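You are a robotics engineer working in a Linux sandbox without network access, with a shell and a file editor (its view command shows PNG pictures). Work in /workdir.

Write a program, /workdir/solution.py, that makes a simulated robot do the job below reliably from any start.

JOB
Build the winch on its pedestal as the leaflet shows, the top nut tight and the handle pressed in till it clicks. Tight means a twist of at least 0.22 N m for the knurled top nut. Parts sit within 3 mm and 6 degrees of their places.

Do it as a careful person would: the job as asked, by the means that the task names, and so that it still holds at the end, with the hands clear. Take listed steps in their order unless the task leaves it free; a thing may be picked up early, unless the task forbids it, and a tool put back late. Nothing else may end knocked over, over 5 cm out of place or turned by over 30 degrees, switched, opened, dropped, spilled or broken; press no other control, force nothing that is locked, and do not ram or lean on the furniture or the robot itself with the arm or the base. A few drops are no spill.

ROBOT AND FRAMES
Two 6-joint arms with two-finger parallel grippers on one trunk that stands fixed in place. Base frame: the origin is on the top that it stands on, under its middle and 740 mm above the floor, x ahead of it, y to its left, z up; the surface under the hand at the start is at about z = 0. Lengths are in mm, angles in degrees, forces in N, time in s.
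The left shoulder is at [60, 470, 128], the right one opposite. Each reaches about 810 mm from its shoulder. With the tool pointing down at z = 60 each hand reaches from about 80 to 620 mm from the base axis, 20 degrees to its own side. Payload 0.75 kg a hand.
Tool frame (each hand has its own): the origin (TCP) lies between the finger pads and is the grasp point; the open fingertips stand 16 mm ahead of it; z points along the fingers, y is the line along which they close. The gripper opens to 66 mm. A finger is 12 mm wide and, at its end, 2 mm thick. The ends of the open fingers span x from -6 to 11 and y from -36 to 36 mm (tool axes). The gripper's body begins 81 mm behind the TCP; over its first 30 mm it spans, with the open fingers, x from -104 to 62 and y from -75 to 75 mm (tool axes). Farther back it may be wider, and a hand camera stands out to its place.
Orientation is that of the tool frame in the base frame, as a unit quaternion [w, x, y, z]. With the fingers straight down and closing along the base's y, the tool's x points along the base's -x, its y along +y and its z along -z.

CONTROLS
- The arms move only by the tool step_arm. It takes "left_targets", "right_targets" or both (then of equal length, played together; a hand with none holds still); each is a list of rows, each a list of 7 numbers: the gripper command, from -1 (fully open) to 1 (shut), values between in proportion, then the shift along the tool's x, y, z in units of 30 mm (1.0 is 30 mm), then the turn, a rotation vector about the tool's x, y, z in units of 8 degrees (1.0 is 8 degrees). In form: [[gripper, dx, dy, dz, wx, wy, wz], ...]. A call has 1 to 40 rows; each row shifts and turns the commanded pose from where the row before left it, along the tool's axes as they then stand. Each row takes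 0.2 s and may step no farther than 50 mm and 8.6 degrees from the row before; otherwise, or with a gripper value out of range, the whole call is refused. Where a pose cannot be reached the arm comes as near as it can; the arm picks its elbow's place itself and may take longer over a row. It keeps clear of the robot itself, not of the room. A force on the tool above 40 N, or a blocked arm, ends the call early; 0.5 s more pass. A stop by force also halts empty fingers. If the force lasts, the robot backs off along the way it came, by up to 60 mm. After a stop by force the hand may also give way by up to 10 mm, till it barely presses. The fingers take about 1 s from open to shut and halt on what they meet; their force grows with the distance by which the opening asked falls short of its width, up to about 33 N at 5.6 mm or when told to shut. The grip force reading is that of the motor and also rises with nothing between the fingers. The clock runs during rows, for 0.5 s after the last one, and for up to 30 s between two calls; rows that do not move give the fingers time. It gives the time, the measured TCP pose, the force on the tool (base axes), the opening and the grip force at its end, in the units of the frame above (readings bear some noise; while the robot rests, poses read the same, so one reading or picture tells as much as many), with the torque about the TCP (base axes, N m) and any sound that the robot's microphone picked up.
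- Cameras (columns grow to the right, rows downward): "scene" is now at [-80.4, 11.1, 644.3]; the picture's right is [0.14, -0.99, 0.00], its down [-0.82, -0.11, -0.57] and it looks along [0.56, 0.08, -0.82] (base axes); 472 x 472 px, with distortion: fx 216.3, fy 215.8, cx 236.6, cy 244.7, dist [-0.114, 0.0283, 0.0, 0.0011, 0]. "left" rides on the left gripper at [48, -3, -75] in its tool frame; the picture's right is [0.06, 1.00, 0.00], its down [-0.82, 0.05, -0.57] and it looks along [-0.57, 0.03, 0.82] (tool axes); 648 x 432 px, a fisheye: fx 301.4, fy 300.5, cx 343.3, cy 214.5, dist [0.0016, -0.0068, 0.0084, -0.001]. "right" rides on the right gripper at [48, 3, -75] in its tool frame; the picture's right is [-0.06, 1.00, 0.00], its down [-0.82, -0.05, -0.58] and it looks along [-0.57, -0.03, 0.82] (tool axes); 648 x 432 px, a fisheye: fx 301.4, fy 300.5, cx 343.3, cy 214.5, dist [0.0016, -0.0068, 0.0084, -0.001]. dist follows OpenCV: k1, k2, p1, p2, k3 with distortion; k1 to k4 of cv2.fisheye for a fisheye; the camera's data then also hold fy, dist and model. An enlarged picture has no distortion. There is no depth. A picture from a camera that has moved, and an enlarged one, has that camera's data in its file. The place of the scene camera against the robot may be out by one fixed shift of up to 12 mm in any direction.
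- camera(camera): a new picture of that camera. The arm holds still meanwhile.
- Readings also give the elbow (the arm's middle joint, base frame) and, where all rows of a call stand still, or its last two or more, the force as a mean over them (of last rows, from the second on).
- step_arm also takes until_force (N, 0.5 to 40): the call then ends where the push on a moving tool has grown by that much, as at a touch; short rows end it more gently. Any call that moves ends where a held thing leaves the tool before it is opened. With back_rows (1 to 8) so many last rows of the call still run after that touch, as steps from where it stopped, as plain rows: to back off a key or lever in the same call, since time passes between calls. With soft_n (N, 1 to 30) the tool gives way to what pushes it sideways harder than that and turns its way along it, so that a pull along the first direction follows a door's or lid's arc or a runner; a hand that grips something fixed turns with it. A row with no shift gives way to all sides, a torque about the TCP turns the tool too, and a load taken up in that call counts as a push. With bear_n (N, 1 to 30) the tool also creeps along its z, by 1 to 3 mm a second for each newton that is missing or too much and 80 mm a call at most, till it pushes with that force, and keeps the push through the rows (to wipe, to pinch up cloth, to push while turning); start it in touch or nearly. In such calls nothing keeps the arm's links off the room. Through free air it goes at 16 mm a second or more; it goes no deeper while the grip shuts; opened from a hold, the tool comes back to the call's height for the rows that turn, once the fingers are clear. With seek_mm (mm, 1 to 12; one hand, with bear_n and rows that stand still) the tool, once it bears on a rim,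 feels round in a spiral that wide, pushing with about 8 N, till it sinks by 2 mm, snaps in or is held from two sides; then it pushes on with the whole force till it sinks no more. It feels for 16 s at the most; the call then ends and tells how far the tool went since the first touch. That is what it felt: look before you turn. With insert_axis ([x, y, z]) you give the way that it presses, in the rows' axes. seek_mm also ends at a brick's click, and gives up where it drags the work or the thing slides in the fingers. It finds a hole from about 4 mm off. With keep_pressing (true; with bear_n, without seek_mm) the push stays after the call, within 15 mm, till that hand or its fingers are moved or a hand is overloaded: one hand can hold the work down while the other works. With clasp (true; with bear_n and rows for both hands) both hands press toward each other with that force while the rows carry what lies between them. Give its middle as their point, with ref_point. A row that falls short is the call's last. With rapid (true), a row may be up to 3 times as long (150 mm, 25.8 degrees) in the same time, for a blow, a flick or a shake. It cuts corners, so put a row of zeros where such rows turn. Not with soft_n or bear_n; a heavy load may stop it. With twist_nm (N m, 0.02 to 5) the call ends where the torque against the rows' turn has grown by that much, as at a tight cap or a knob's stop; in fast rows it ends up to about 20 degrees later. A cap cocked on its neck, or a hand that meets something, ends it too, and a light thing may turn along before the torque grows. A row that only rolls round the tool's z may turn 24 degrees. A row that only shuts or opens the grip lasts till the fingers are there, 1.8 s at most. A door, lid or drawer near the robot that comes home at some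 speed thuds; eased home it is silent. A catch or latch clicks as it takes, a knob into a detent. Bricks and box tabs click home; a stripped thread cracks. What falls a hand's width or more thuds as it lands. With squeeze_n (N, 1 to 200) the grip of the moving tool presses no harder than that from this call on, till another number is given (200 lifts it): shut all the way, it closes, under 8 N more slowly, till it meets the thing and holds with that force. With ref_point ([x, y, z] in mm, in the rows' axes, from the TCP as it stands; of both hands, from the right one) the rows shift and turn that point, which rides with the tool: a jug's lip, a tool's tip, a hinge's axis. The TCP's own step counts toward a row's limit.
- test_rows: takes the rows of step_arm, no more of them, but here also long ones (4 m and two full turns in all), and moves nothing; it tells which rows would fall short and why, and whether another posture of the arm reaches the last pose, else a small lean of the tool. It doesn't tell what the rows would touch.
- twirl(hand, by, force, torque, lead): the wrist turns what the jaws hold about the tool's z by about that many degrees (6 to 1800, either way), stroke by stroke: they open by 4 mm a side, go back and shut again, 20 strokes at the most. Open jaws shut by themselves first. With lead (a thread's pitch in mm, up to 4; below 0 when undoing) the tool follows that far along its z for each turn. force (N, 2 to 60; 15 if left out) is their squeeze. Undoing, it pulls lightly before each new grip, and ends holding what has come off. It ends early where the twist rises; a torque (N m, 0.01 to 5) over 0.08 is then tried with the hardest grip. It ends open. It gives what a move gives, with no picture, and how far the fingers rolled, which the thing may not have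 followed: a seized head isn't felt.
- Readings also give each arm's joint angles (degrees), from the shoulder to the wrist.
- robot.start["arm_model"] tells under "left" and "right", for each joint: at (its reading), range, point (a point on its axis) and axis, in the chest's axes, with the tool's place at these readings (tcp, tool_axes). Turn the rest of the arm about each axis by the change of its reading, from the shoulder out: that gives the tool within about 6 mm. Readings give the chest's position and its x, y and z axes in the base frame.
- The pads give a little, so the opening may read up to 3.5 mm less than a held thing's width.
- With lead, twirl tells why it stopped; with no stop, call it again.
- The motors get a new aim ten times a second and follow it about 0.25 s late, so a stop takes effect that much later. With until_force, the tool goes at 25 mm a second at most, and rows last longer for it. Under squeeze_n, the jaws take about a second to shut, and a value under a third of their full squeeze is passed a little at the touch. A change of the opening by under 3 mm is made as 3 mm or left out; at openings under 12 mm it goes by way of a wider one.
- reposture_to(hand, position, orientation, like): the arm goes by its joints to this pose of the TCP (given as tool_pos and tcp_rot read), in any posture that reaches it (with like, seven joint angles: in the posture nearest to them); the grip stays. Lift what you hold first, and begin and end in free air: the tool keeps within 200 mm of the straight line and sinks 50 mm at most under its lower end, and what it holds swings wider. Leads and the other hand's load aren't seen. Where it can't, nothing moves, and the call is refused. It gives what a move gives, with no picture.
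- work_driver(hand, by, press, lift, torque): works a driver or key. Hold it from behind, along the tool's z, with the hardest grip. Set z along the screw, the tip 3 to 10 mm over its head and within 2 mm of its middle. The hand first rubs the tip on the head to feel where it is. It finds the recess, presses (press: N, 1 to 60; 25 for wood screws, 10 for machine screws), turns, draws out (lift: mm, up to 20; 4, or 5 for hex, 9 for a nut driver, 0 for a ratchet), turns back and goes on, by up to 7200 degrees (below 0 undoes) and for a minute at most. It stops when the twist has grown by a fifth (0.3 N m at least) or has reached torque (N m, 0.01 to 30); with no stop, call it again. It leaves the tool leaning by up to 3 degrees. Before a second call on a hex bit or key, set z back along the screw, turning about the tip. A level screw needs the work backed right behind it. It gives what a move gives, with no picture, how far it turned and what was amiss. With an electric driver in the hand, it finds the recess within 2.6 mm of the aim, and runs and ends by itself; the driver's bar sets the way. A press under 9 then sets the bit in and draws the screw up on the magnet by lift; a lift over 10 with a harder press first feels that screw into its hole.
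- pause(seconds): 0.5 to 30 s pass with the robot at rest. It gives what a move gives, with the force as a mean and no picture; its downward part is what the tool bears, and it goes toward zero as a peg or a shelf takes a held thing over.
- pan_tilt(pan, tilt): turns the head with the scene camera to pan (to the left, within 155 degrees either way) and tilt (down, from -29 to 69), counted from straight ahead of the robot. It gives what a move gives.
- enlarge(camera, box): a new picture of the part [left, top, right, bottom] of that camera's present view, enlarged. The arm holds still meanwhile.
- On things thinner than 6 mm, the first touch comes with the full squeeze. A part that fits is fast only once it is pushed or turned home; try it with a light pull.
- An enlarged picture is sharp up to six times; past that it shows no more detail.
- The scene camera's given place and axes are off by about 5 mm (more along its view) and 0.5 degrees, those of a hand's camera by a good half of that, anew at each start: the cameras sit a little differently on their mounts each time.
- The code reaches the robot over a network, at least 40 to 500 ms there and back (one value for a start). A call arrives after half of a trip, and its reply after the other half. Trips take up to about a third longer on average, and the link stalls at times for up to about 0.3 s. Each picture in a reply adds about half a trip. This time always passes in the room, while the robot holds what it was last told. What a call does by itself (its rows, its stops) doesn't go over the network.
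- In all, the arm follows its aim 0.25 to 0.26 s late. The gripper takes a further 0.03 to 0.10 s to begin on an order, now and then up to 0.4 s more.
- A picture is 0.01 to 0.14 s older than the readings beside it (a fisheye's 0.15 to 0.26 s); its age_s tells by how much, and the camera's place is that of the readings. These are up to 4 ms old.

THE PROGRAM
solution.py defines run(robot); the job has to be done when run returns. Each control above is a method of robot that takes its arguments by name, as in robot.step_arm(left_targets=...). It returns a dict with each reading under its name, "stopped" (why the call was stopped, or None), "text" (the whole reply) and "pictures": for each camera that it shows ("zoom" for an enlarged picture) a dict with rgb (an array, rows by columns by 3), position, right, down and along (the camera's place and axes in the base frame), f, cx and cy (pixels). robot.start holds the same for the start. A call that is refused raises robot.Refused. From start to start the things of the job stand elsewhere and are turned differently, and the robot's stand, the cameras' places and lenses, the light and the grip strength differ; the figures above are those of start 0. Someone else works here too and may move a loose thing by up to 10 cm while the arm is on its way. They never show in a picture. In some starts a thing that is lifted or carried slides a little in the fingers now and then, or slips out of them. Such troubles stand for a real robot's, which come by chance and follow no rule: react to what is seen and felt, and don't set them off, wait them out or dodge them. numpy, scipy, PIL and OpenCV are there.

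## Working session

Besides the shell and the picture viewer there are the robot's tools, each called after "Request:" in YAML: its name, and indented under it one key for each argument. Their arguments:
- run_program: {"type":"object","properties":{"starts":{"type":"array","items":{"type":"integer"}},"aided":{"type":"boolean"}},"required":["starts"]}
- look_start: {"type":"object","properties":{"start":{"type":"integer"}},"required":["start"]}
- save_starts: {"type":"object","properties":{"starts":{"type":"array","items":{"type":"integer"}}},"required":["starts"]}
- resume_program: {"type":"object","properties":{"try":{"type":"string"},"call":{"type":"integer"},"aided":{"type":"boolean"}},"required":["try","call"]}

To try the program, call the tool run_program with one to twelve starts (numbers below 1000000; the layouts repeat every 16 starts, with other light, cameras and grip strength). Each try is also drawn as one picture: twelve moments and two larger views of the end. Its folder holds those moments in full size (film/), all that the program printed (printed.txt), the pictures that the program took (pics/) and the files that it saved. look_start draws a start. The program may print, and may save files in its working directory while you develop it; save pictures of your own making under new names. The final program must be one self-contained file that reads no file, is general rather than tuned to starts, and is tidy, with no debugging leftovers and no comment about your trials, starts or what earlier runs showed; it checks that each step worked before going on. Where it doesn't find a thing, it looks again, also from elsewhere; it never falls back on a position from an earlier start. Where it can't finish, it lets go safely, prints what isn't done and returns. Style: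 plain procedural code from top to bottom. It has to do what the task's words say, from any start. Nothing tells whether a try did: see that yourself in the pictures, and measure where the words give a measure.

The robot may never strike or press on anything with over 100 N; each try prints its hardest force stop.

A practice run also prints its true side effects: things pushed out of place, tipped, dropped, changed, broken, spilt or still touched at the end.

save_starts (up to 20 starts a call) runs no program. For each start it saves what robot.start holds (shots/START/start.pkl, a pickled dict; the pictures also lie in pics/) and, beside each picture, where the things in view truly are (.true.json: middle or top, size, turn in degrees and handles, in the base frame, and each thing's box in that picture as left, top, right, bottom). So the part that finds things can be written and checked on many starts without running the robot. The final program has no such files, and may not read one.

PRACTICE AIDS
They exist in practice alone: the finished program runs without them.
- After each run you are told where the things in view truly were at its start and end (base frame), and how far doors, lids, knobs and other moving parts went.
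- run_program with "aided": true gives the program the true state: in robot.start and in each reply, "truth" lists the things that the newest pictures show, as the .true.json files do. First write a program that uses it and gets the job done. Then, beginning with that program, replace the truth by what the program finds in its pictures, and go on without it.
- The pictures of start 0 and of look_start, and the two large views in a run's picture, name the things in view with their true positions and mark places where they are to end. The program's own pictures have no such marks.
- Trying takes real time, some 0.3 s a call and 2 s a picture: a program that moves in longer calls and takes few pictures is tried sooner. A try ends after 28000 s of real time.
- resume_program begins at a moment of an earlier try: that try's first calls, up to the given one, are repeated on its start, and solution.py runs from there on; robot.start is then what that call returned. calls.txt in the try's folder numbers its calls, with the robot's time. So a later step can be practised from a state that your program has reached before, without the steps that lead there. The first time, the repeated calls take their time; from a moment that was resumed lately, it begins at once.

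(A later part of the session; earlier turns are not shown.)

View /workdir/v/leaf.png

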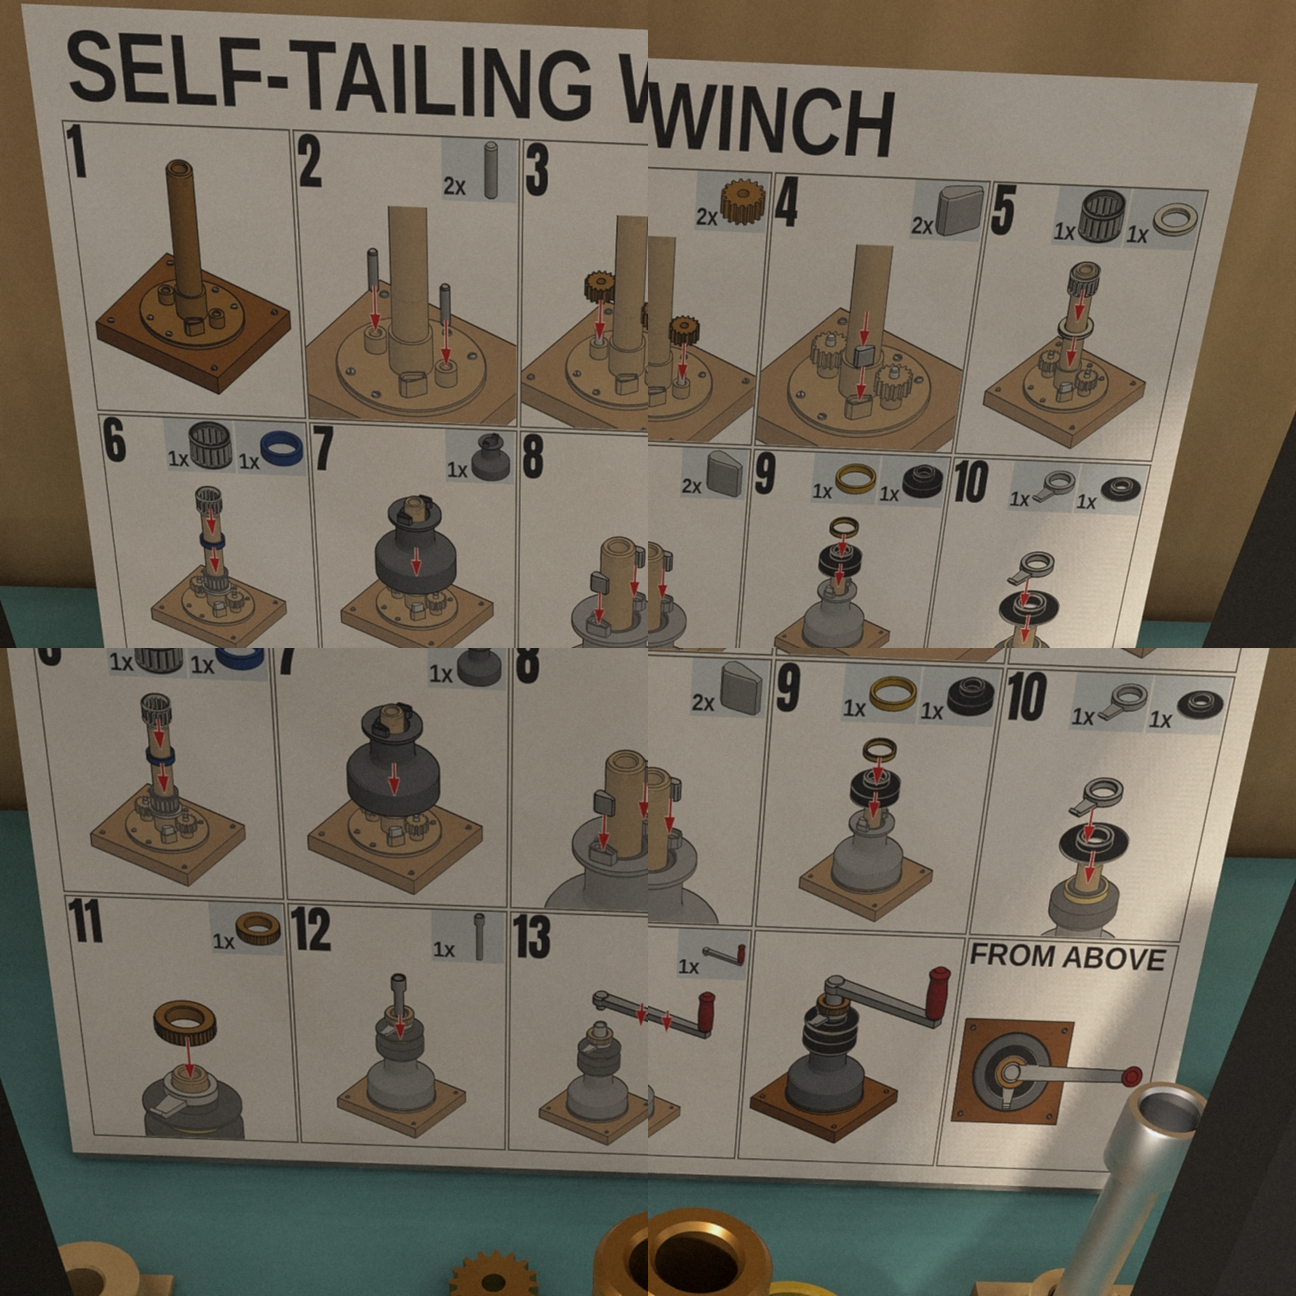

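View /workdir/v/a.png

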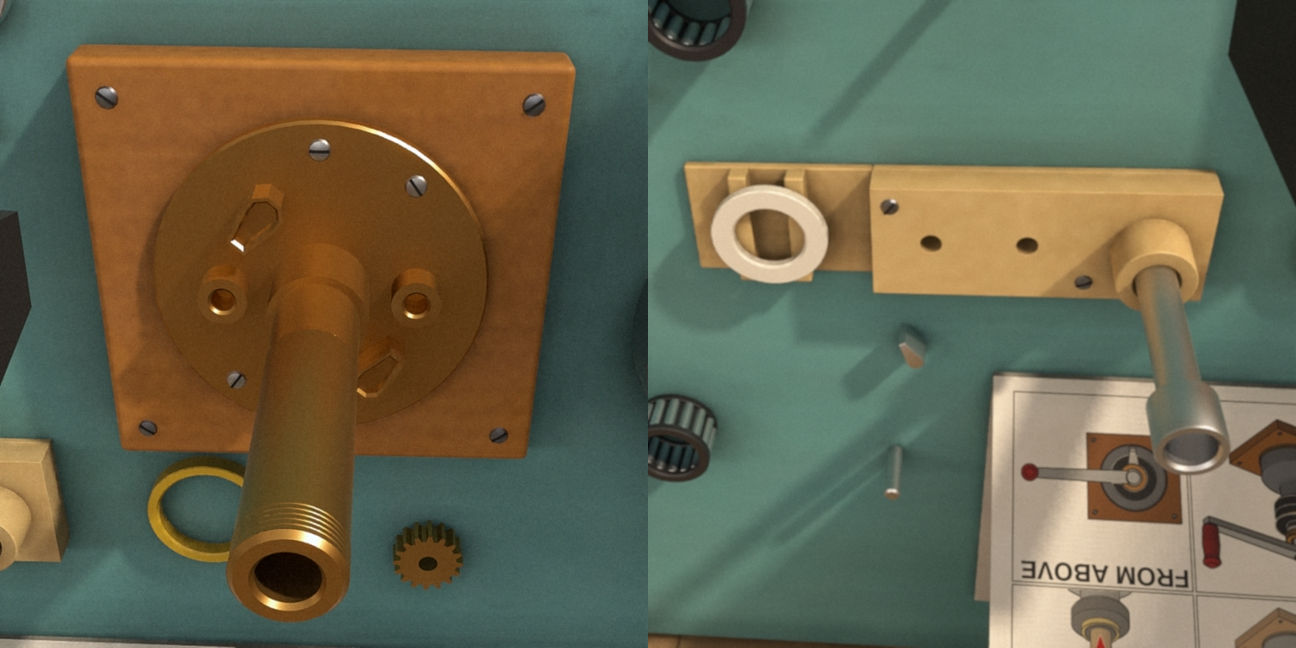

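```bash
cd /workdir; python3 -c "
import cv2, numpy as np, pickle, json
for k in range(4):
    rows=[]
    for s in range(4*k,4*k+4):
        d=pickle.load(open(f'shots/{s}/start.pkl','rb'))
        P=d['pictures']
        sc=cv2.resize(P['scene']['rgb'][80:400,20:452],(583,432))
        im=np.hstack([sc,P['right']['rgb'][::-1,::-1],P['left']['rgb'][::-1,::-1]])[:, :, ::-1].copy()
        im=np.hstack([sc,P['left']['rgb'][::-1,::-1],P['right']['rgb'][::-1,::-1]])[:, :, ::-1].copy()
        cv2.putText(im,str(s),(5,25),0,1,(0,255,255),2)
        rows.append(im)
    cv2.imwrite(f'v/lay{k}.png',np.vstack(rows))
"
python3 -c "
import json
for s in range(16):
    T={}
    for c in ('scene','left','right'):
        for t in json.load(open(f'/workdir/shots/{s}/pics/000_{c}.true.json'))['things']:
            T[(t['name'],tuple(t['centre']))]=t
    print(s,len(T),' '.join('%s(%d,%d,%d)%s'%(n.split()[-1] if n!='deep jaw' else 'djaw',*c,'' if t['tilt']==0 else 'T') for (n,c),t in T.items()))
"
```

```text
0 16 pin(648,-153,15) gear(524,147,6) pin(369,-113,15) gear(314,-210,6) pawl(565,-144,7) pawl(433,-264,7) pawl(327,-155,7) pawl(283,-126,7) washer(495,-204,15) cage(386,-222,12) cage(632,-267,12) spacer(305,-289,5) drum(402,284,50) djaw(340,459,17) ring(502,48,5) jaw(272,290,8)
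1 16 pin(287,-99,15) gear(435,-32,6) pin(470,75,15) gear(123,-144,6) pawl(481,21,7) pawl(314,170,7) pawl(362,-252,7) pawl(507,-26,7) washer(445,-254,15) cage(216,-61,12) cage(542,-284,12) spacer(357,-87,5) drum(350,270,50) djaw(378,467,17) ring(130,343,5) jaw(164,25,8)
2 16 pin(319,-367,15) gear(540,-288,6) pin(545,47,15) gear(507,-121,6) pawl(272,-248,7) pawl(344,-246,7) pawl(334,-152,7) pawl(250,-204,7) washer(445,-354,15) cage(441,31,12) cage(139,-280,12) spacer(267,-442,5) drum(299,147,50) djaw(610,273,17) ring(88,103,5) jaw(146,311,8)
3 16 pin(280,-337,15) gear(194,-27,6) pin(297,-362,15) gear(112,-277,6) pawl(313,-212,7) pawl(273,43,7) pawl(184,-225,7) washer(495,-304,15) cage(505,-23,12) cage(275,-147,12) spacer(541,-396,5) drum(399,168,50) djaw(408,297,17) ring(137,46,5) jaw(161,338,8) arm(381,-393,5)
4 16 pin(565,206,15) gear(344,-91,6) pin(528,10,15) gear(595,-87,6) pawl(386,-23,7) pawl(415,-28,7) pawl(324,60,7) pawl(262,182,7) washer(495,-104,15) cage(224,-116,12) cage(210,189,12) spacer(512,123,5) drum(405,370,50) djaw(408,603,17) ring(497,239,5) jaw(208,532,8)
5 16 pin(669,-297,15) gear(409,-248,6) gear(525,-53,6) pawl(442,-137,7) pawl(479,-66,7) pawl(289,-141,7) pawl(262,-347,7) washer(495,-304,15) cage(154,-73,12) cage(261,-246,12) spacer(574,-278,5) drum(363,189,50) djaw(129,153,17) ring(332,460,5) jaw(182,288,8) arm(387,-381,5)
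6 16 pin(289,-93,15) gear(240,-108,6) gear(340,-94,6) pawl(319,-156,7) pawl(282,-179,7) pawl(523,15,7) pawl(257,-252,7) washer(445,-254,15) cage(406,-344,12) cage(287,-313,12) spacer(538,-236,5) drum(306,270,50) djaw(286,465,17) ring(146,36,5) jaw(111,274,8) arm(171,-229,5)
7 16 pin(156,159,15) gear(450,99,6) pin(610,-106,15) gear(226,-90,6) pawl(225,34,7) pawl(403,-213,7) pawl(267,26,7) pawl(311,26,7) washer(442,-153,15) cage(365,13,12) cage(174,8,12) spacer(180,-280,5) drum(291,387,50) djaw(616,509,17) ring(214,258,5) jaw(295,568,8)
8 16 pin(434,-210,15) gear(335,-80,6) pin(213,-59,15) gear(350,-320,6) pawl(314,-162,7) pawl(391,-234,7) pawl(283,116,7) pawl(450,-91,7) washer(494,-186,14)T cage(221,97,12) cage(245,-119,12) spacer(147,-178,5) drum(386,292,50) djaw(294,514,17) ring(253,195,5) jaw(94,272,8)
9 16 pin(149,-329,15) gear(293,-71,6) pin(236,-2,15) gear(88,50,6) pawl(144,47,7) pawl(389,99,7) pawl(174,-183,7) pawl(94,-111,7) washer(395,-204,15) cage(-2,175,12) cage(141,205,12) spacer(202,-241,5) drum(299,341,50) djaw(377,564,17) ring(147,283,5) jaw(18,276,8)
10 16 pin(574,21,15) gear(103,-134,6) gear(201,-220,6) pawl(173,-144,7) pawl(541,12,7) pawl(243,-102,7) pawl(267,-152,7) washer(495,-204,15) cage(397,-34,12) cage(286,-40,12) spacer(659,-141,5) drum(373,320,50) djaw(383,465,17) ring(137,95,5) jaw(183,249,8) arm(523,-337,5)
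11 16 pin(594,-118,15) gear(355,-220,6) pin(406,-64,15) gear(263,-294,6) pawl(231,80,7) pawl(182,296,7) pawl(520,-24,7) pawl(240,1,7) washer(445,-154,15) cage(211,-137,12) cage(79,94,12) spacer(224,-64,5) drum(351,353,50) djaw(341,576,17) ring(190,219,5) jaw(45,238,8)
12 16 pin(212,-218,15) gear(205,-91,6) pin(506,216,15) gear(148,-322,6) pawl(478,124,7) pawl(386,-66,7) pawl(373,-150,7) pawl(527,-184,7) washer(445,-204,15) cage(273,-52,12) cage(192,9,12) spacer(333,-226,5) drum(350,246,50) djaw(258,430,17) ring(145,157,5) jaw(189,582,8)
13 16 pin(508,-152,15) gear(317,-79,6) pin(440,-31,15) gear(216,-280,6) pawl(224,-232,7) pawl(216,-4,7) pawl(145,-237,7) pawl(170,-333,7) washer(442,-257,15) cage(133,-8,12) cage(360,-306,12) spacer(541,-321,5) drum(309,367,50) djaw(543,384,17) ring(331,238,5) jaw(34,268,8)
14 16 pin(501,93,4)T gear(527,-77,6) pin(273,-8,15) gear(274,-267,6) pawl(284,-454,7) pawl(346,-167,7) pawl(405,-245,7) pawl(115,-70,7) washer(495,-304,15) cage(218,-39,12) cage(363,-455,12) spacer(275,-135,5) drum(364,193,50) djaw(326,346,17) ring(85,175,5) jaw(184,338,8)
15 16 pin(539,72,15) gear(495,12,6) pin(552,-175,15) gear(262,-164,6) pawl(318,-145,7) pawl(263,67,7) pawl(169,-198,7) pawl(510,-56,7) washer(495,-304,15) cage(476,-399,12) cage(215,-423,12) spacer(235,-47,5) drum(353,197,50) djaw(407,324,17) ring(134,13,5) jaw(174,305,8)
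```

View /workdir/v/lay0.png

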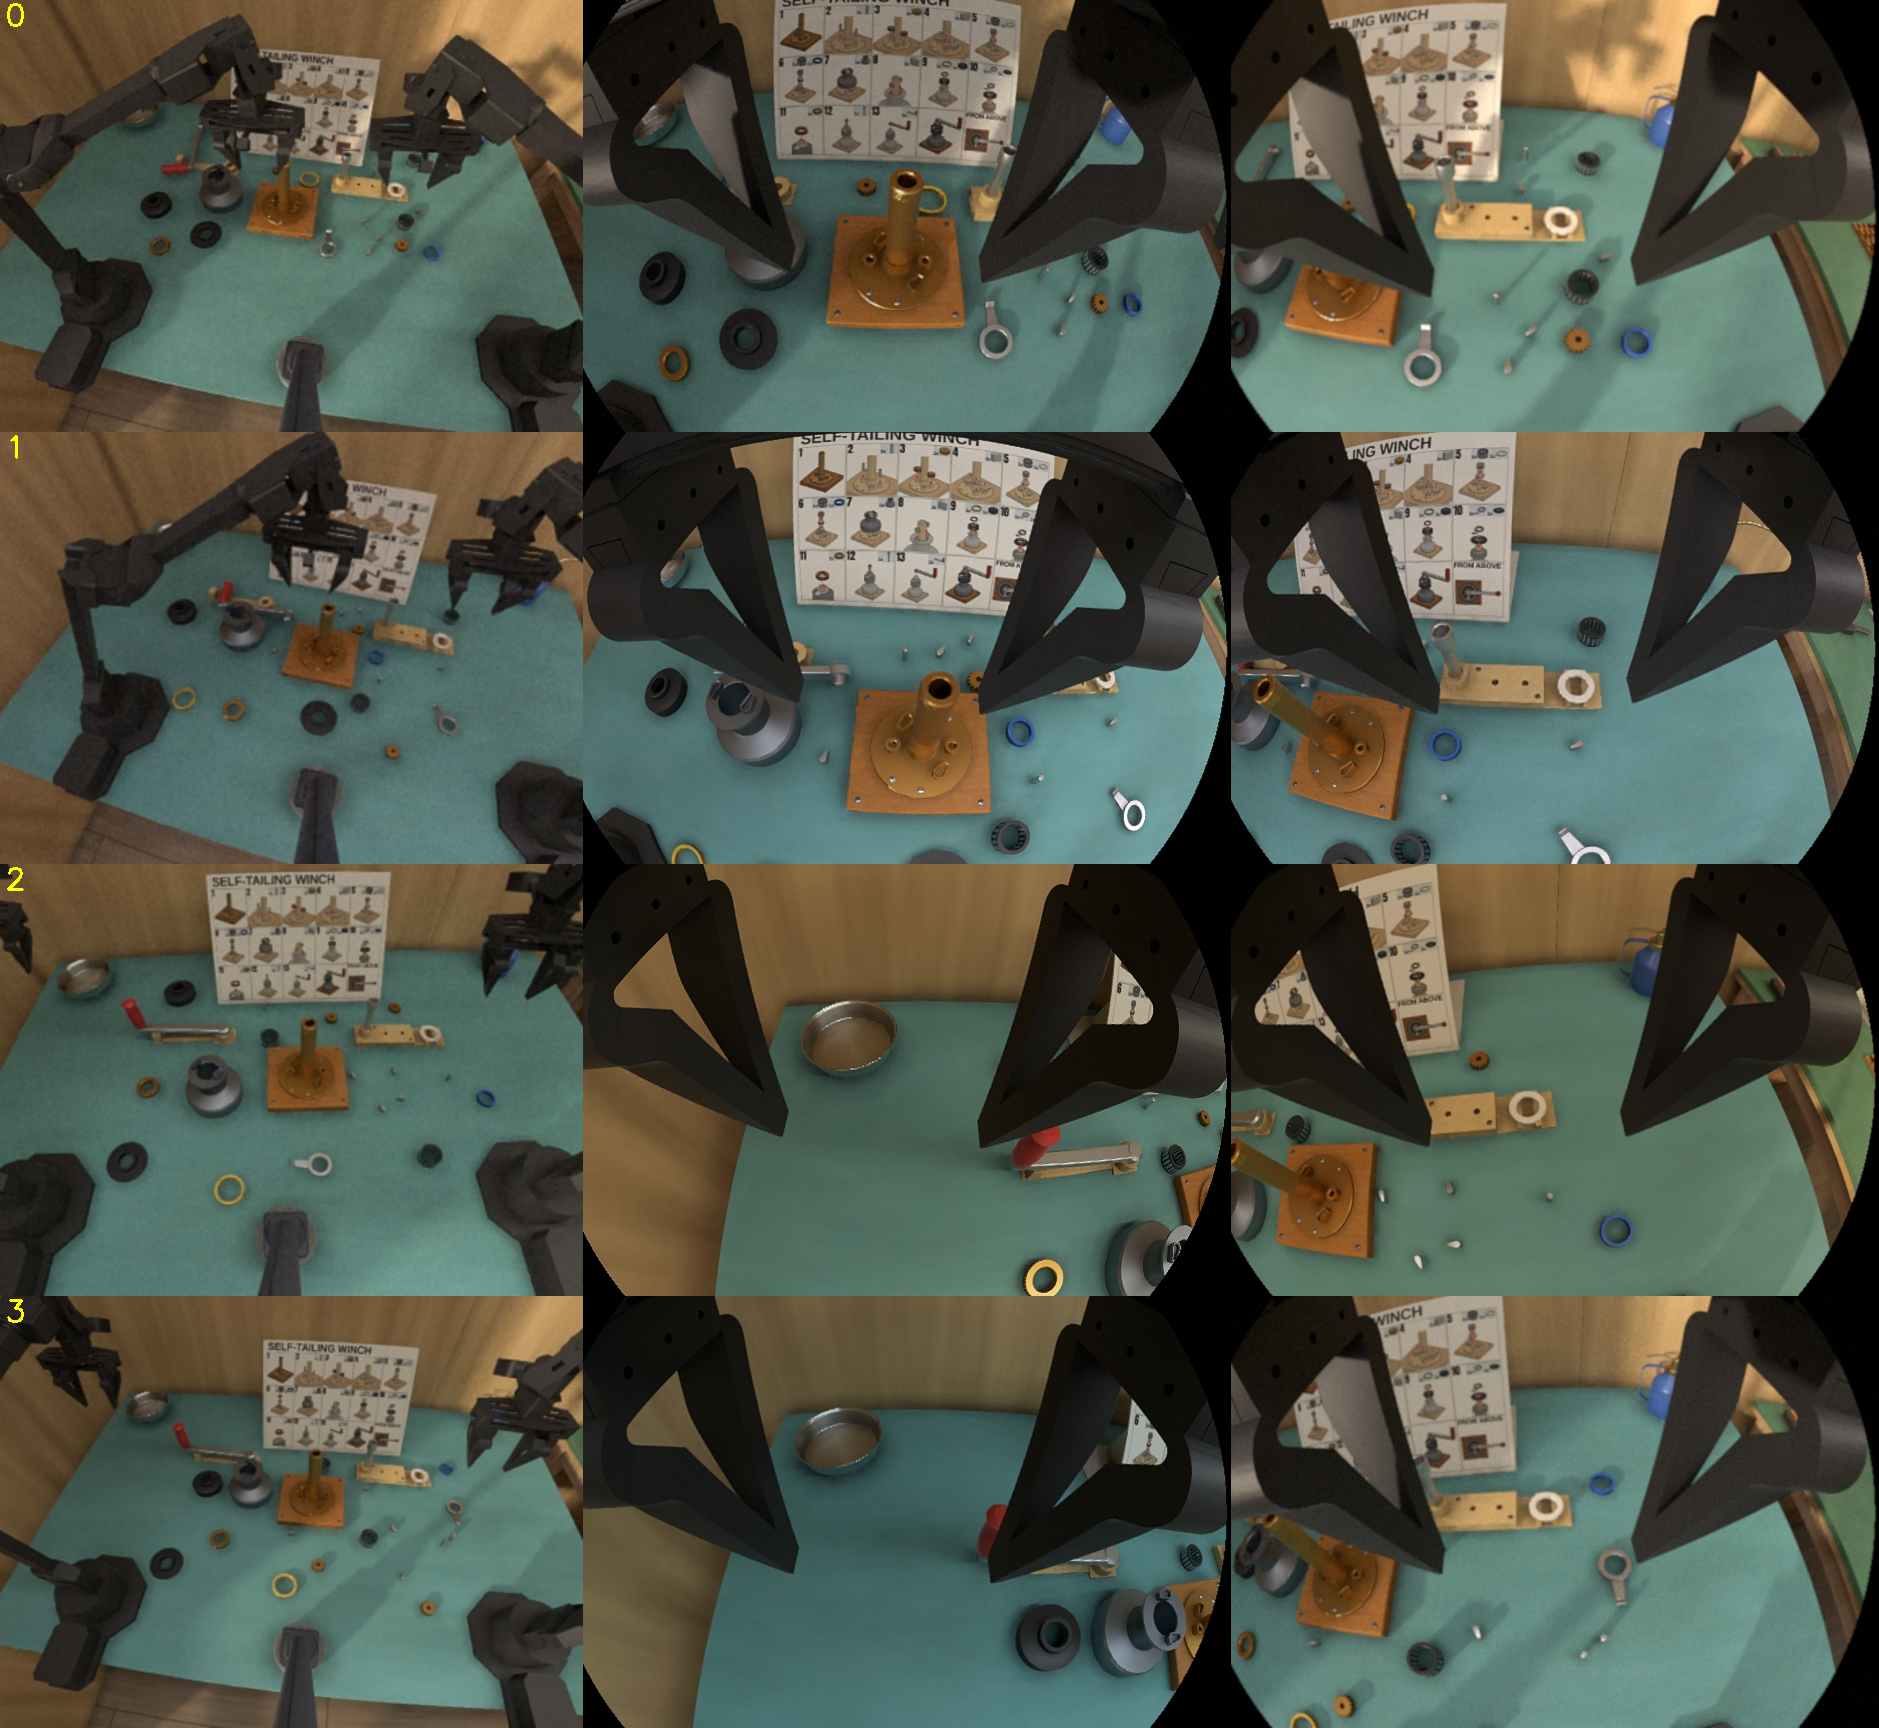

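```bash
cd /workdir; python3 -c "
import cv2, numpy as np, pickle, json
ims=[]
for s in range(4,16):
    d=pickle.load(open(f'shots/{s}/start.pkl','rb'))
    P=d['pictures']
    im=cv2.resize(P['scene']['rgb'][120:350,60:420],None,fx=1.75,fy=1.75,interpolation=cv2.INTER_CUBIC)[:,:,::-1].copy()
    im=np.clip(im*1.4,0,255).astype(np.uint8)
    cv2.putText(im,str(s),(5,25),0,1,(0,255,255),2)
    ims.append(im)
cv2.imwrite('v/a.png',np.vstack([np.hstack(ims[3*i:3*i+3]) for i in range(4)]))
for s in range(16):
    d=pickle.load(open(f'shots/{s}/start.pkl','rb'))
    print(s,d['left_tool_pos'],d['right_tool_pos'],d['head pan, tilt'],[ (round(d['pictures'][c]['f']),round(d['pictures'][c]['cx']),round(d['pictures'][c]['cy']),d['pictures'][c]['rgb'].shape[:2]) for c in ('scene','left','right')], d['pictures']['scene']['position'])
"
grep -h '"tilt": [1-9]' -l shots/*/pics/*.true.json; python3 -c "
import json
for s in (8,14):
  for t in json.load(open(f'/workdir/shots/{s}/pics/000_scene.true.json'))['things']:
    if t['tilt']: print(s,t)
for t in json.load(open(f'/workdir/shots/3/pics/000_scene.true.json'))['things']: print(t)
"
```

```text
0 [261.1, 125.1, 294.9] [257.5, -130.5, 295.5] [7.9, 55.4] [(216, 237, 245, (472, 472)), (301, 343, 214, (432, 648)), (301, 343, 214, (432, 648))] [-80.4  11.1 644.3]
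1 [277.8, 81.2, 294.8] [297.6, -191.5, 295.6] [13.8, 56.5] [(220, 237, 245, (472, 472)), (301, 343, 214, (432, 648)), (301, 343, 214, (432, 648))] [-83.2  18.9 642.8]
2 [396.1, 468.4, 289.4] [297.4, -350.0, 296.8] [-1.2, 58.4] [(253, 237, 245, (472, 472)), (301, 343, 214, (432, 648)), (301, 343, 214, (432, 648))] [-83.5  -1.7 640.2]
3 [396.4, 468.3, 291.3] [288.7, -303.3, 296.8] [5.6, 57.8] [(215, 237, 245, (472, 472)), (301, 343, 214, (432, 648)), (301, 343, 214, (432, 648))] [-83.1   7.6 640.9]
4 [277.5, 220.8, 296.2] [276.6, -81.1, 295.0] [21.5, 63.5] [(223, 237, 245, (472, 472)), (301, 343, 214, (432, 648)), (301, 343, 214, (432, 648))] [-95.4  25.4 633.6]
5 [300.1, 469.4, 324.0] [306.1, -285.8, 297.1] [5.3, 61.7] [(247, 237, 245, (472, 472)), (301, 343, 214, (432, 648)), (301, 343, 214, (432, 648))] [-88.3   6.5 635.9]
6 [300.3, 470.8, 331.4] [271.1, -228.6, 338.2] [9.3, 62.1] [(225, 237, 245, (472, 472)), (301, 343, 214, (432, 648)), (301, 343, 214, (432, 648))] [-89.4  11.6 635.4]
7 [291.4, 202.3, 296.2] [280.7, -62.2, 294.5] [16.9, 56.9] [(233, 237, 245, (472, 472)), (301, 343, 214, (432, 648)), (301, 343, 214, (432, 648))] [-84.8  22.8 642.3]
8 [273.7, 92.6, 295.0] [268.3, -106.2, 321.9] [13.1, 54.8] [(212, 237, 245, (472, 472)), (301, 343, 214, (432, 648)), (301, 343, 214, (432, 648))] [-80.9  18.4 645.1]
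9 [279.7, 73.4, 294.8] [290.6, -201.3, 296.1] [12.2, 63.9] [(277, 237, 245, (472, 472)), (301, 343, 214, (432, 648)), (301, 343, 214, (432, 648))] [-92.6  14.6 633.3]
10 [270.2, 102.6, 295.3] [264.0, -117.4, 295.3] [9.1, 53.1] [(253, 237, 245, (472, 472)), (301, 343, 214, (432, 648)), (301, 343, 214, (432, 648))] [-77.7  13.1 647.7]
11 [313.0, 165.3, 295.6] [274.7, -88.9, 294.8] [13.8, 55.4] [(233, 237, 245, (472, 472)), (301, 343, 214, (432, 648)), (301, 343, 214, (432, 648))] [-81.8  19.2 644.3]
12 [270.5, 101.9, 295.2] [286.2, -209.1, 316.9] [13.8, 59.0] [(288, 237, 245, (472, 472)), (301, 343, 214, (432, 648)), (301, 343, 214, (432, 648))] [-86.4  18.1 639.3]
13 [281.9, 62.1, 294.6] [295.8, -193.7, 296.4] [10.6, 57.6] [(285, 237, 245, (472, 472)), (301, 343, 214, (432, 648)), (301, 343, 214, (432, 648))] [-83.7  14.3 641.3]
14 [396.5, 468.4, 291.1] [303.4, -288.7, 296.5] [1.3, 62.4] [(218, 237, 245, (472, 472)), (301, 343, 214, (432, 648)), (301, 343, 214, (432, 648))] [-89.    1.6 635. ]
15 [274.5, 91.3, 295.2] [307.5, -173.9, 295.5] [-1.1, 64.3] [(231, 237, 245, (472, 472)), (301, 343, 214, (432, 648)), (301, 343, 214, (432, 648))] [-91.7  -1.3 632.7]
shots/14/pics/000_left.true.json
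shots/14/pics/000_right.true.json
shots/14/pics/000_scene.true.json
shots/8/pics/000_left.true.json
shots/8/pics/000_right.true.json
shots/8/pics/000_scene.true.json
8 {'name': 'drum washer', 'centre': [494.0, -186.0, 14.0], 'size': [50.0, 50.0, 5.0], 'yaw': -91.0, 'tilt': 18, 'foot_top_z': [4.0, 24.0], 'box': [315, 223, 328, 233]}
14 {'name': 'gear pin', 'centre': [501.0, 93.0, 4.0], 'size': [8.0, 8.0, 30.0], 'yaw': 170.0, 'tilt': 90, 'foot_top_z': [-1.0, 9.0]}
{'name': 'gear pin', 'centre': [280.0, -337.0, 15.0], 'size': [8.0, 8.0, 30.0], 'yaw': -103.0, 'tilt': 0, 'foot_top_z': [0.0, 30.0]}
{'name': 'gear', 'centre': [194.0, -27.0, 6.0], 'size': [32.0, 32.0, 12.0], 'yaw': 163.0, 'tilt': 0, 'foot_top_z': [0.0, 12.0], 'box': [251, 275, 261, 285]}
{'name': 'gear pin', 'centre': [297.0, -362.0, 15.0], 'size': [8.0, 8.0, 30.0], 'yaw': 86.0, 'tilt': 0, 'foot_top_z': [0.0, 30.0]}
{'name': 'gear', 'centre': [112.0, -277.0, 6.0], 'size': [32.0, 32.0, 12.0], 'yaw': -21.0, 'tilt': 0, 'foot_top_z': [0.0, 12.0], 'box': [331, 305, 342, 318]}
{'name': 'pawl', 'centre': [313.0, -212.0, 7.0], 'size': [17.0, 8.0, 14.0], 'yaw': -157.0, 'tilt': 0, 'foot_top_z': [0.0, 14.0]}
{'name': 'pawl', 'centre': [273.0, 43.0, 7.0], 'size': [17.0, 8.0, 14.0], 'yaw': -75.0, 'tilt': 0, 'foot_top_z': [0.0, 14.0]}
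{'name': 'pawl', 'centre': [184.0, -225.0, 7.0], 'size': [17.0, 8.0, 14.0], 'yaw': 0.0, 'tilt': 0, 'foot_top_z': [0.0, 14.0]}
{'name': 'drum washer', 'centre': [495.0, -304.0, 15.0], 'size': [50.0, 50.0, 5.0], 'yaw': -90.0, 'tilt': 0, 'foot_top_z': [12.0, 17.0], 'box': [324, 208, 337, 218]}
{'name': 'roller cage', 'centre': [505.0, -23.0, 12.0], 'size': [42.0, 42.0, 24.0], 'yaw': 98.0, 'tilt': 0, 'foot_top_z': [0.0, 24.0], 'box': [258, 200, 265, 211]}
{'name': 'roller cage', 'centre': [275.0, -147.0, 12.0], 'size': [42.0, 42.0, 24.0], 'yaw': 178.0, 'tilt': 0, 'foot_top_z': [0.0, 24.0], 'box': [286, 252, 300, 267]}
{'name': 'spacer', 'centre': [541.0, -396.0, 5.0], 'size': [41.0, 41.0, 10.0], 'yaw': -115.0, 'tilt': 0, 'foot_top_z': [0.0, 10.0], 'box': [345, 204, 356, 213]}
{'name': 'drum', 'centre': [399.0, 168.0, 50.0], 'size': [120.0, 120.0, 99.0], 'yaw': -88.0, 'tilt': 0, 'foot_top_z': [0.0, 99.0], 'box': [189, 200, 223, 238]}
{'name': 'deep jaw', 'centre': [408.0, 297.0, 17.0], 'size': [84.0, 84.0, 34.0], 'yaw': -95.0, 'tilt': 0, 'foot_top_z': [0.0, 34.0], 'box': [162, 209, 186, 229]}
{'name': 'stripper ring', 'centre': [137.0, 46.0, 5.0], 'size': [55.0, 55.0, 9.0], 'yaw': 179.0, 'tilt': 0, 'foot_top_z': [0.0, 9.0], 'box': [222, 286, 240, 304]}
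{'name': 'flat jaw', 'centre': [161.0, 338.0, 8.0], 'size': [84.0, 84.0, 15.0], 'yaw': -104.0, 'tilt': 0, 'foot_top_z': [0.0, 15.0], 'box': [130, 266, 156, 290]}
{'name': 'feeder arm', 'centre': [381.0, -393.0, 5.0], 'size': [46.0, 80.0, 9.0], 'yaw': -88.0, 'tilt': 0, 'foot_top_z': [0.0, 9.0], 'box': [350, 231, 363, 250]}
```

View /workdir/v/a.png

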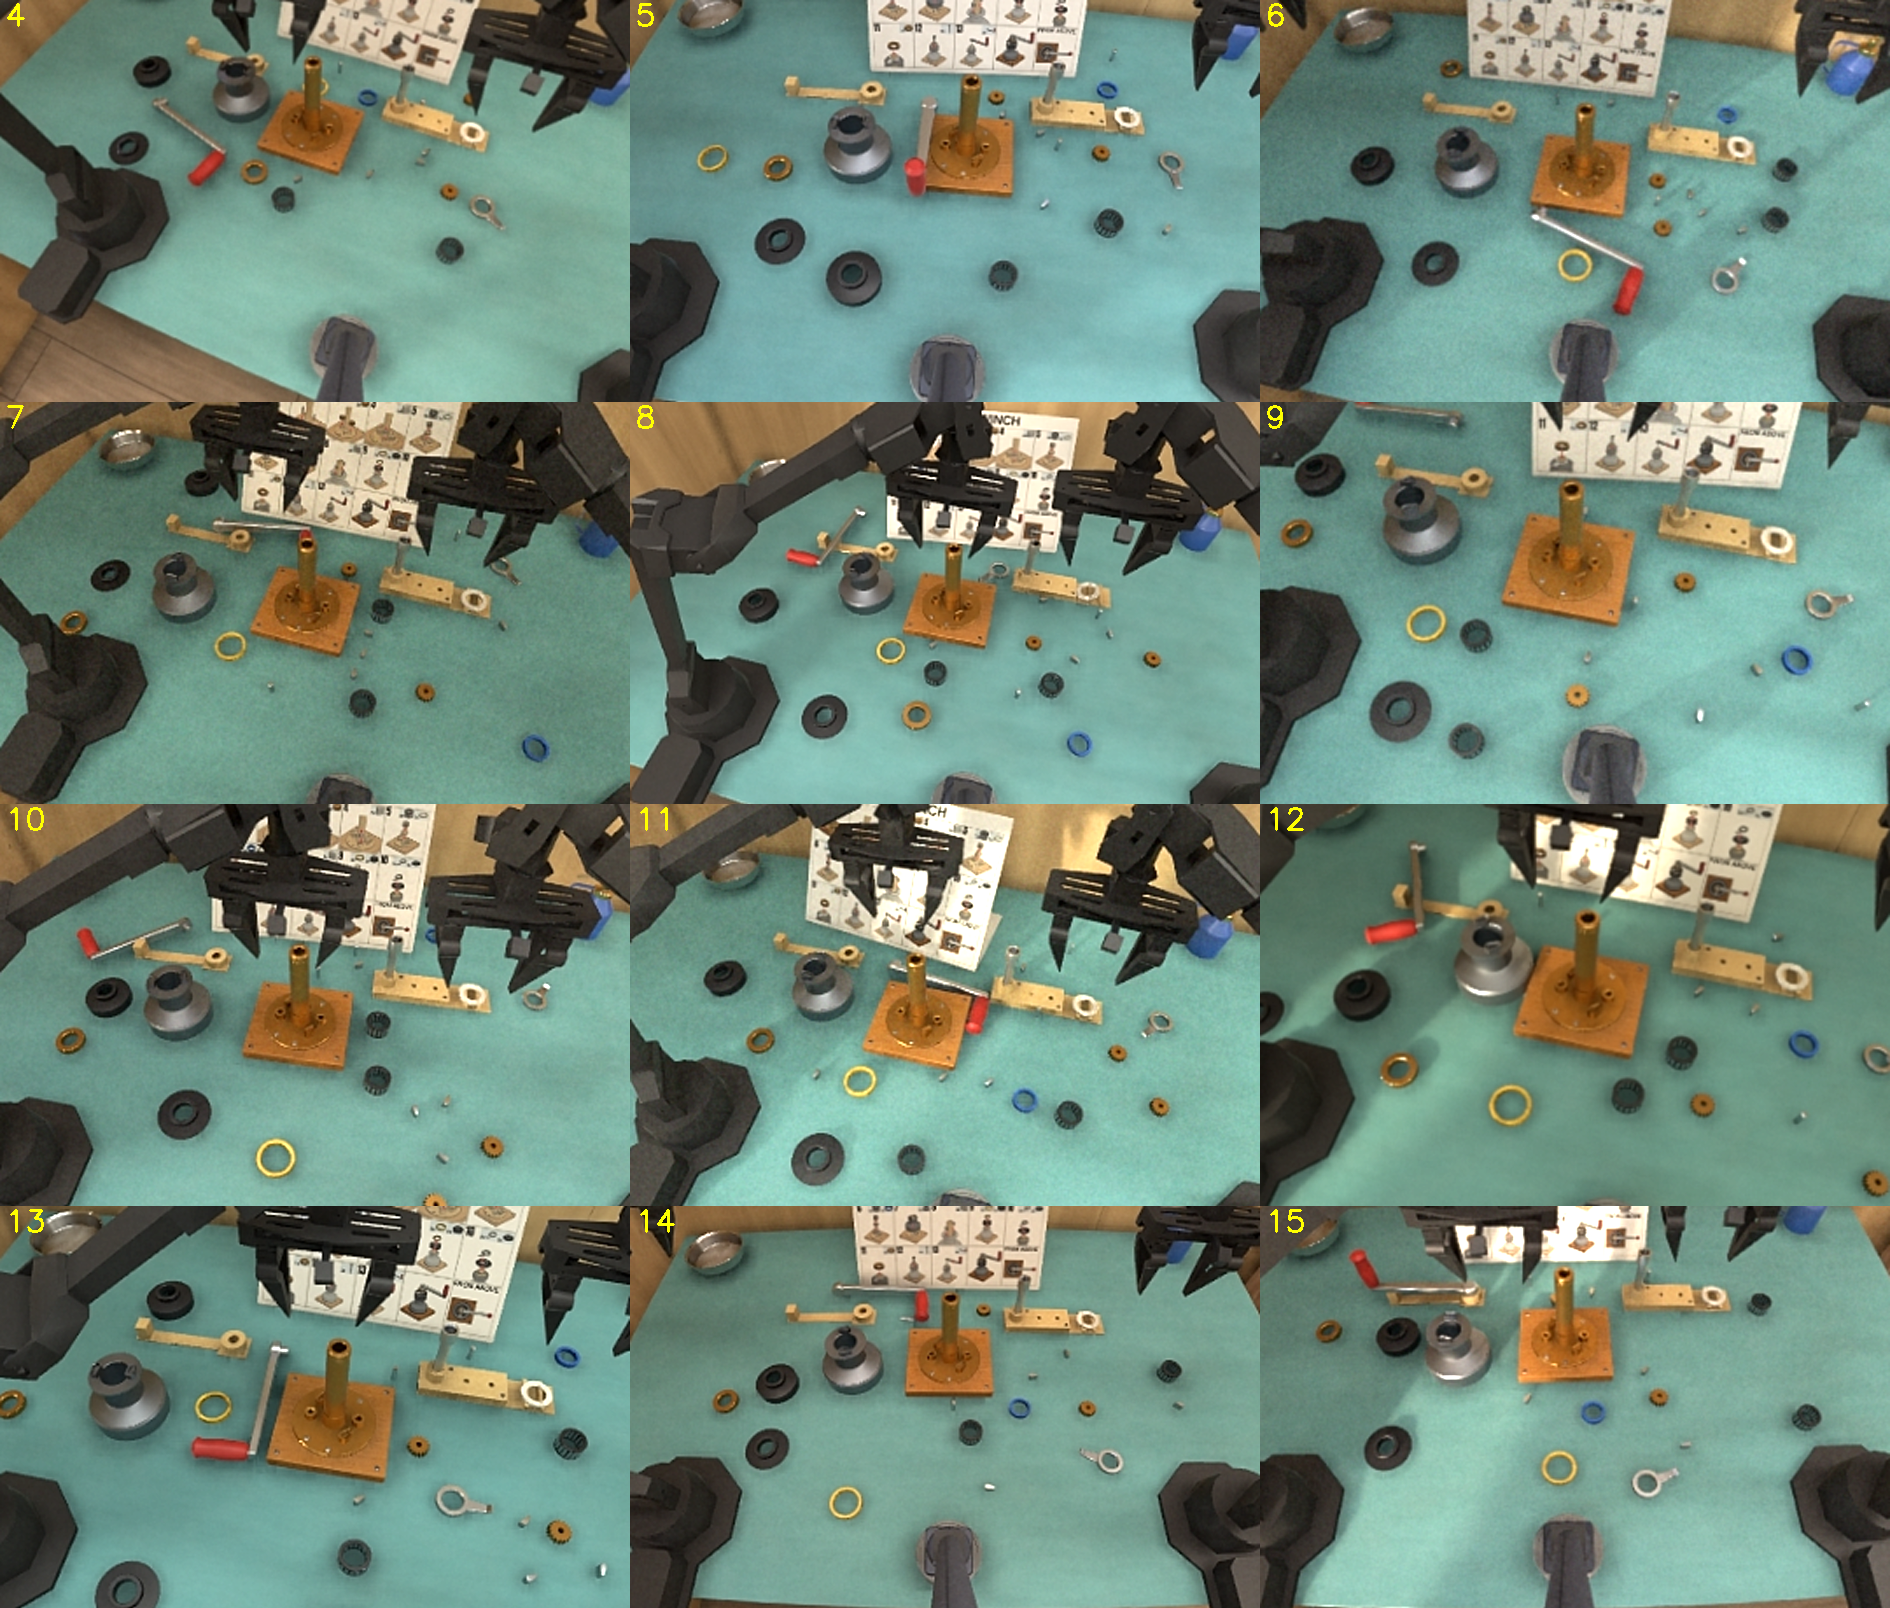

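```bash
cd /workdir; cat > solution.py <<'EOF'
import numpy as np, os, sys, time
def show(tag,r,t0):
    print(tag, 'real %.1f'%(time.time()-t0), 'sim',r.get('time_s'), list(r['pictures']), r['stopped'], r.get('right_tool_pos'), r.get('right_tcp_rot'), r.get('right_force'), r.get('right_joint angles'), r.get('right_grip_width'))
def run(robot):
    print(robot.start.keys())
    t0=time.time(); r=robot.step_arm(right_targets=[[-1,0,0,0,0,0,0]]); show('zero',r,t0); print(r['text']); print(r.keys())
    print(r['truth'])
    for i in range(3):
        t0=time.time(); r=robot.step_arm(right_targets=[[-1,0,0,0,0,0,0]]); show('zero',r,t0)
    t0=time.time(); r=robot.step_arm(right_targets=[[-1,0,0,1,0,0,0]]*3); show('down90',r,t0)
    for i in range(2):
        t0=time.time(); r=robot.step_arm(right_targets=[[-1,0,0,0,0,0,0]]); show('zero',r,t0)
    for i in range(6):
        t0=time.time(); r=robot.step_arm(right_targets=[[-1,1/30,0,0,0,0,0]]); show('x+1',r,t0)
    for i in range(6):
        t0=time.time(); r=robot.step_arm(right_targets=[[-1,-1/30,0,0,0,0,0]]); show('x-1',r,t0)
    t0=time.time(); r=robot.pause(seconds=5); show('pause',r,t0)
    t0=time.time(); r=robot.step_arm(right_targets=[[-1,0,0,0,0,0,0]]*40); show('zero40',r,t0)
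    t0=time.time(); r=robot.camera(camera='right'); show('cam',r,t0); print(r.keys(), r['text'])
    t0=time.time(); r=robot.enlarge(camera='left',box=[500,30,600,100]); show('enl',r,t0); print(r.keys(), r['truth'])
    t0=time.time(); r=robot.test_rows(right_targets=[[-1,0,0,0,0,0,20]]); show('test',r,t0); print(r['text'])
    t0=time.time(); r=robot.reposture_to(hand='right',position=[300,-300,250],orientation=[0,0,1,0]); show('repost',r,t0); print(r['text'])
    t0=time.time(); r=robot.pan_tilt(pan=0,tilt=50); show('pan',r,t0); print(r['text'])
EOF
```

```text
(no output)
```

Request:
run_program:
  starts: [0]
  aided: true

```text
start 0: the program ran to its end; ended at 35 s after 26 calls; force stops 0; side effects: none; picture: runs/004_start0/film.png
truly, at the start (base frame, mm): gear pin middle [648.0, -153.0, 15.0], turned 21.0 degrees; gear middle [524.0, 147.0, 6.0], turned 44.0 degrees; gear pin middle [369.0, -113.0, 15.0], turned 104.0 degrees; gear middle [314.0, -210.0, 6.0], turned 86.0 degrees; pawl middle [565.0, -144.0, 7.0], turned -152.0 degrees; pawl middle [433.0, -264.0, 7.0], turned 112.0 degrees; pawl middle [327.0, -155.0, 7.0], turned 128.0 degrees; pawl middle [283.0, -126.0, 7.0], turned -9.0 degrees; drum washer middle [495.0, -204.0, 15.0], turned -90.0 degrees; roller cage middle [386.0, -222.0, 12.0], turned -104.0 degrees; roller cage middle [632.0, -267.0, 12.0], turned -73.0 degrees; spacer middle [305.0, -289.0, 5.0], turned -46.0 degrees; drum middle [402.0, 284.0, 50.0], turned -89.0 degrees; deep jaw middle [340.0, 459.0, 17.0], turned 14.0 degrees; stripper ring middle [502.0, 48.0, 5.0], turned -38.0 degrees; flat jaw middle [272.0, 290.0, 8.0], turned 169.0 degrees
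truly, at the end (base frame, mm): gear pin middle [648.0, -153.0, 15.0], turned 21.0 degrees; gear middle [524.0, 147.0, 6.0], turned 44.0 degrees; gear pin middle [369.0, -113.0, 15.0], turned 104.0 degrees; gear middle [314.0, -210.0, 6.0], turned 86.0 degrees; pawl middle [565.0, -144.0, 7.0], turned -152.0 degrees; pawl middle [433.0, -264.0, 7.0], turned 112.0 degrees; pawl middle [327.0, -155.0, 7.0], turned 128.0 degrees; pawl middle [283.0, -126.0, 7.0], turned -9.0 degrees; drum washer middle [495.0, -204.0, 15.0], turned -90.0 degrees; roller cage middle [386.0, -222.0, 12.0], turned -104.0 degrees; roller cage middle [632.0, -267.0, 12.0], turned -73.0 degrees; spacer middle [305.0, -289.0, 5.0], turned -46.0 degrees; drum middle [402.0, 284.0, 50.0], turned -89.0 degrees; deep jaw middle [340.0, 459.0, 17.0], turned 14.0 degrees; stripper ring middle [502.0, 48.0, 5.0], turned -38.0 degrees; flat jaw middle [272.0, 290.0, 8.0], turned 169.0 degrees
top_z': [0.0, 10.0]}, {'name': 'drum', 'centre': [402.0, 284.0, 50.0], 'size': [120.0, 120.0, 99.0], 'yaw': -89.0, 'tilt': 0, 'foot_top_z': [0.0, 99.0]}, {'name': 'deep jaw', 'centre': [340.0, 459.0, 17.0], 'size': [84.0, 84.0, 34.0], 'yaw': 14.0, 'tilt': 0, 'foot_top_z': [0.0, 34.0]}, {'name': 'stripper ring', 'centre': [502.0, 48.0, 5.0], 'size': [55.0, 55.0, 9.0], 'yaw': -38.0, 'tilt': 0, 'foot_top_z': [0.0, 9.0]}, {'name': 'flat jaw', 'centre': [272.0, 290.0, 8.0], 'size': [84.0, 84.0, 15.0], 'yaw': 169.0, 'tilt': 0, 'foot_top_z': [0.0, 15.0]}]
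test real 0.1 sim None [] None None None None None None
right hand would fall short: row 1 (row 1: joint 6 at its end (1 is at the shoulder); short by 3.0 mm and 44.0 degrees; another posture of the arm reaches the last pose)
repost real 0.4 sim 33.8 [] None [300.8, -296.9, 244.0] [-0.007, -0.001, 1.0, -0.005] [1.1, 1.2, 0.3] [35.6, -11.2, 0.0, 99.3, 0.1, 92.9, 35.4] 66.0
time_s: 33.8
left_tool_pos: [261.0, 125.4, 295.9]
left_tcp_rot: [-0.005, 0.002, 1.0, 0.01]
left_force: [-0.5, 0.3, -0.9]
left_moment: [-0.02, -0.03, 0.0]
left_grip_width: 66.0
left_finger_force: 0.1
left_joint angles: [59.8, 11.1, 0.0, 62.6, 0.0, 107.7, 59.5]
left_elbow: [118.1, 370.2, 410.9]
right_tool_pos: [300.8, -296.9, 244.0]
right_tcp_rot: [-0.007, -0.001, 1.0, -0.005]
right_force: [1.1, 1.2, 0.3]
right_moment: [0.02, -0.02, -0.03]
right_grip_width: 66.0
right_finger_force: 0.1
right_joint angles: [35.6, -11.2, 0.0, 99.3, 0.1, 92.9, 35.4]
right_elbow: [60.1, -470.0, 434.2]
chest position: [0.1, -0.1, 128.1]
chest axes: [[1.0, 0.0, 0.0], [0.0, 1.0, 0.0], [0.0, 0.0, 1.0]]
head pan, tilt: [7.9, 55.4]
pan real 0.2 sim 35.0 [] None [300.3, -297.6, 243.8] [-0.008, -0.002, 1.0, -0.005] [2.1, 1.1, 0.9] [35.6, -11.3, 0.0, 99.5, 0.1, 92.9, 35.4] 66.0
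time_s: 35.0
left_tool_pos: [261.0, 125.4, 295.9]
left_tcp_rot: [-0.005, 0.002, 1.0, 0.01]
left_force: [0.4, 0.9, 0.0]
left_moment: [-0.01, 0.02, 0.02]
left_grip_width: 66.0
left_finger_force: 0.0
left_joint angles: [59.8, 11.1, 0.0, 62.6, 0.0, 107.7, 59.5]
left_elbow: [118.1, 370.2, 410.9]
right_tool_pos: [300.3, -297.6, 243.8]
right_tcp_rot: [-0.008, -0.002, 1.0, -0.005]
right_force: [2.1, 1.1, 0.9]
right_moment: [0.03, -0.02, -0.03]
right_grip_width: 66.0
right_finger_force: 0.1
right_joint angles: [35.6, -11.3, 0.0, 99.5, 0.1, 92.9, 35.4]
right_elbow: [60.1, -470.0, 434.2]
chest position: [0.1, -0.1, 128.1]
chest axes: [[1.0, 0.0, 0.0], [0.0, 1.0, 0.0], [0.0, 0.0, 1.0]]
head pan, tilt: [0.1, 49.9]
```

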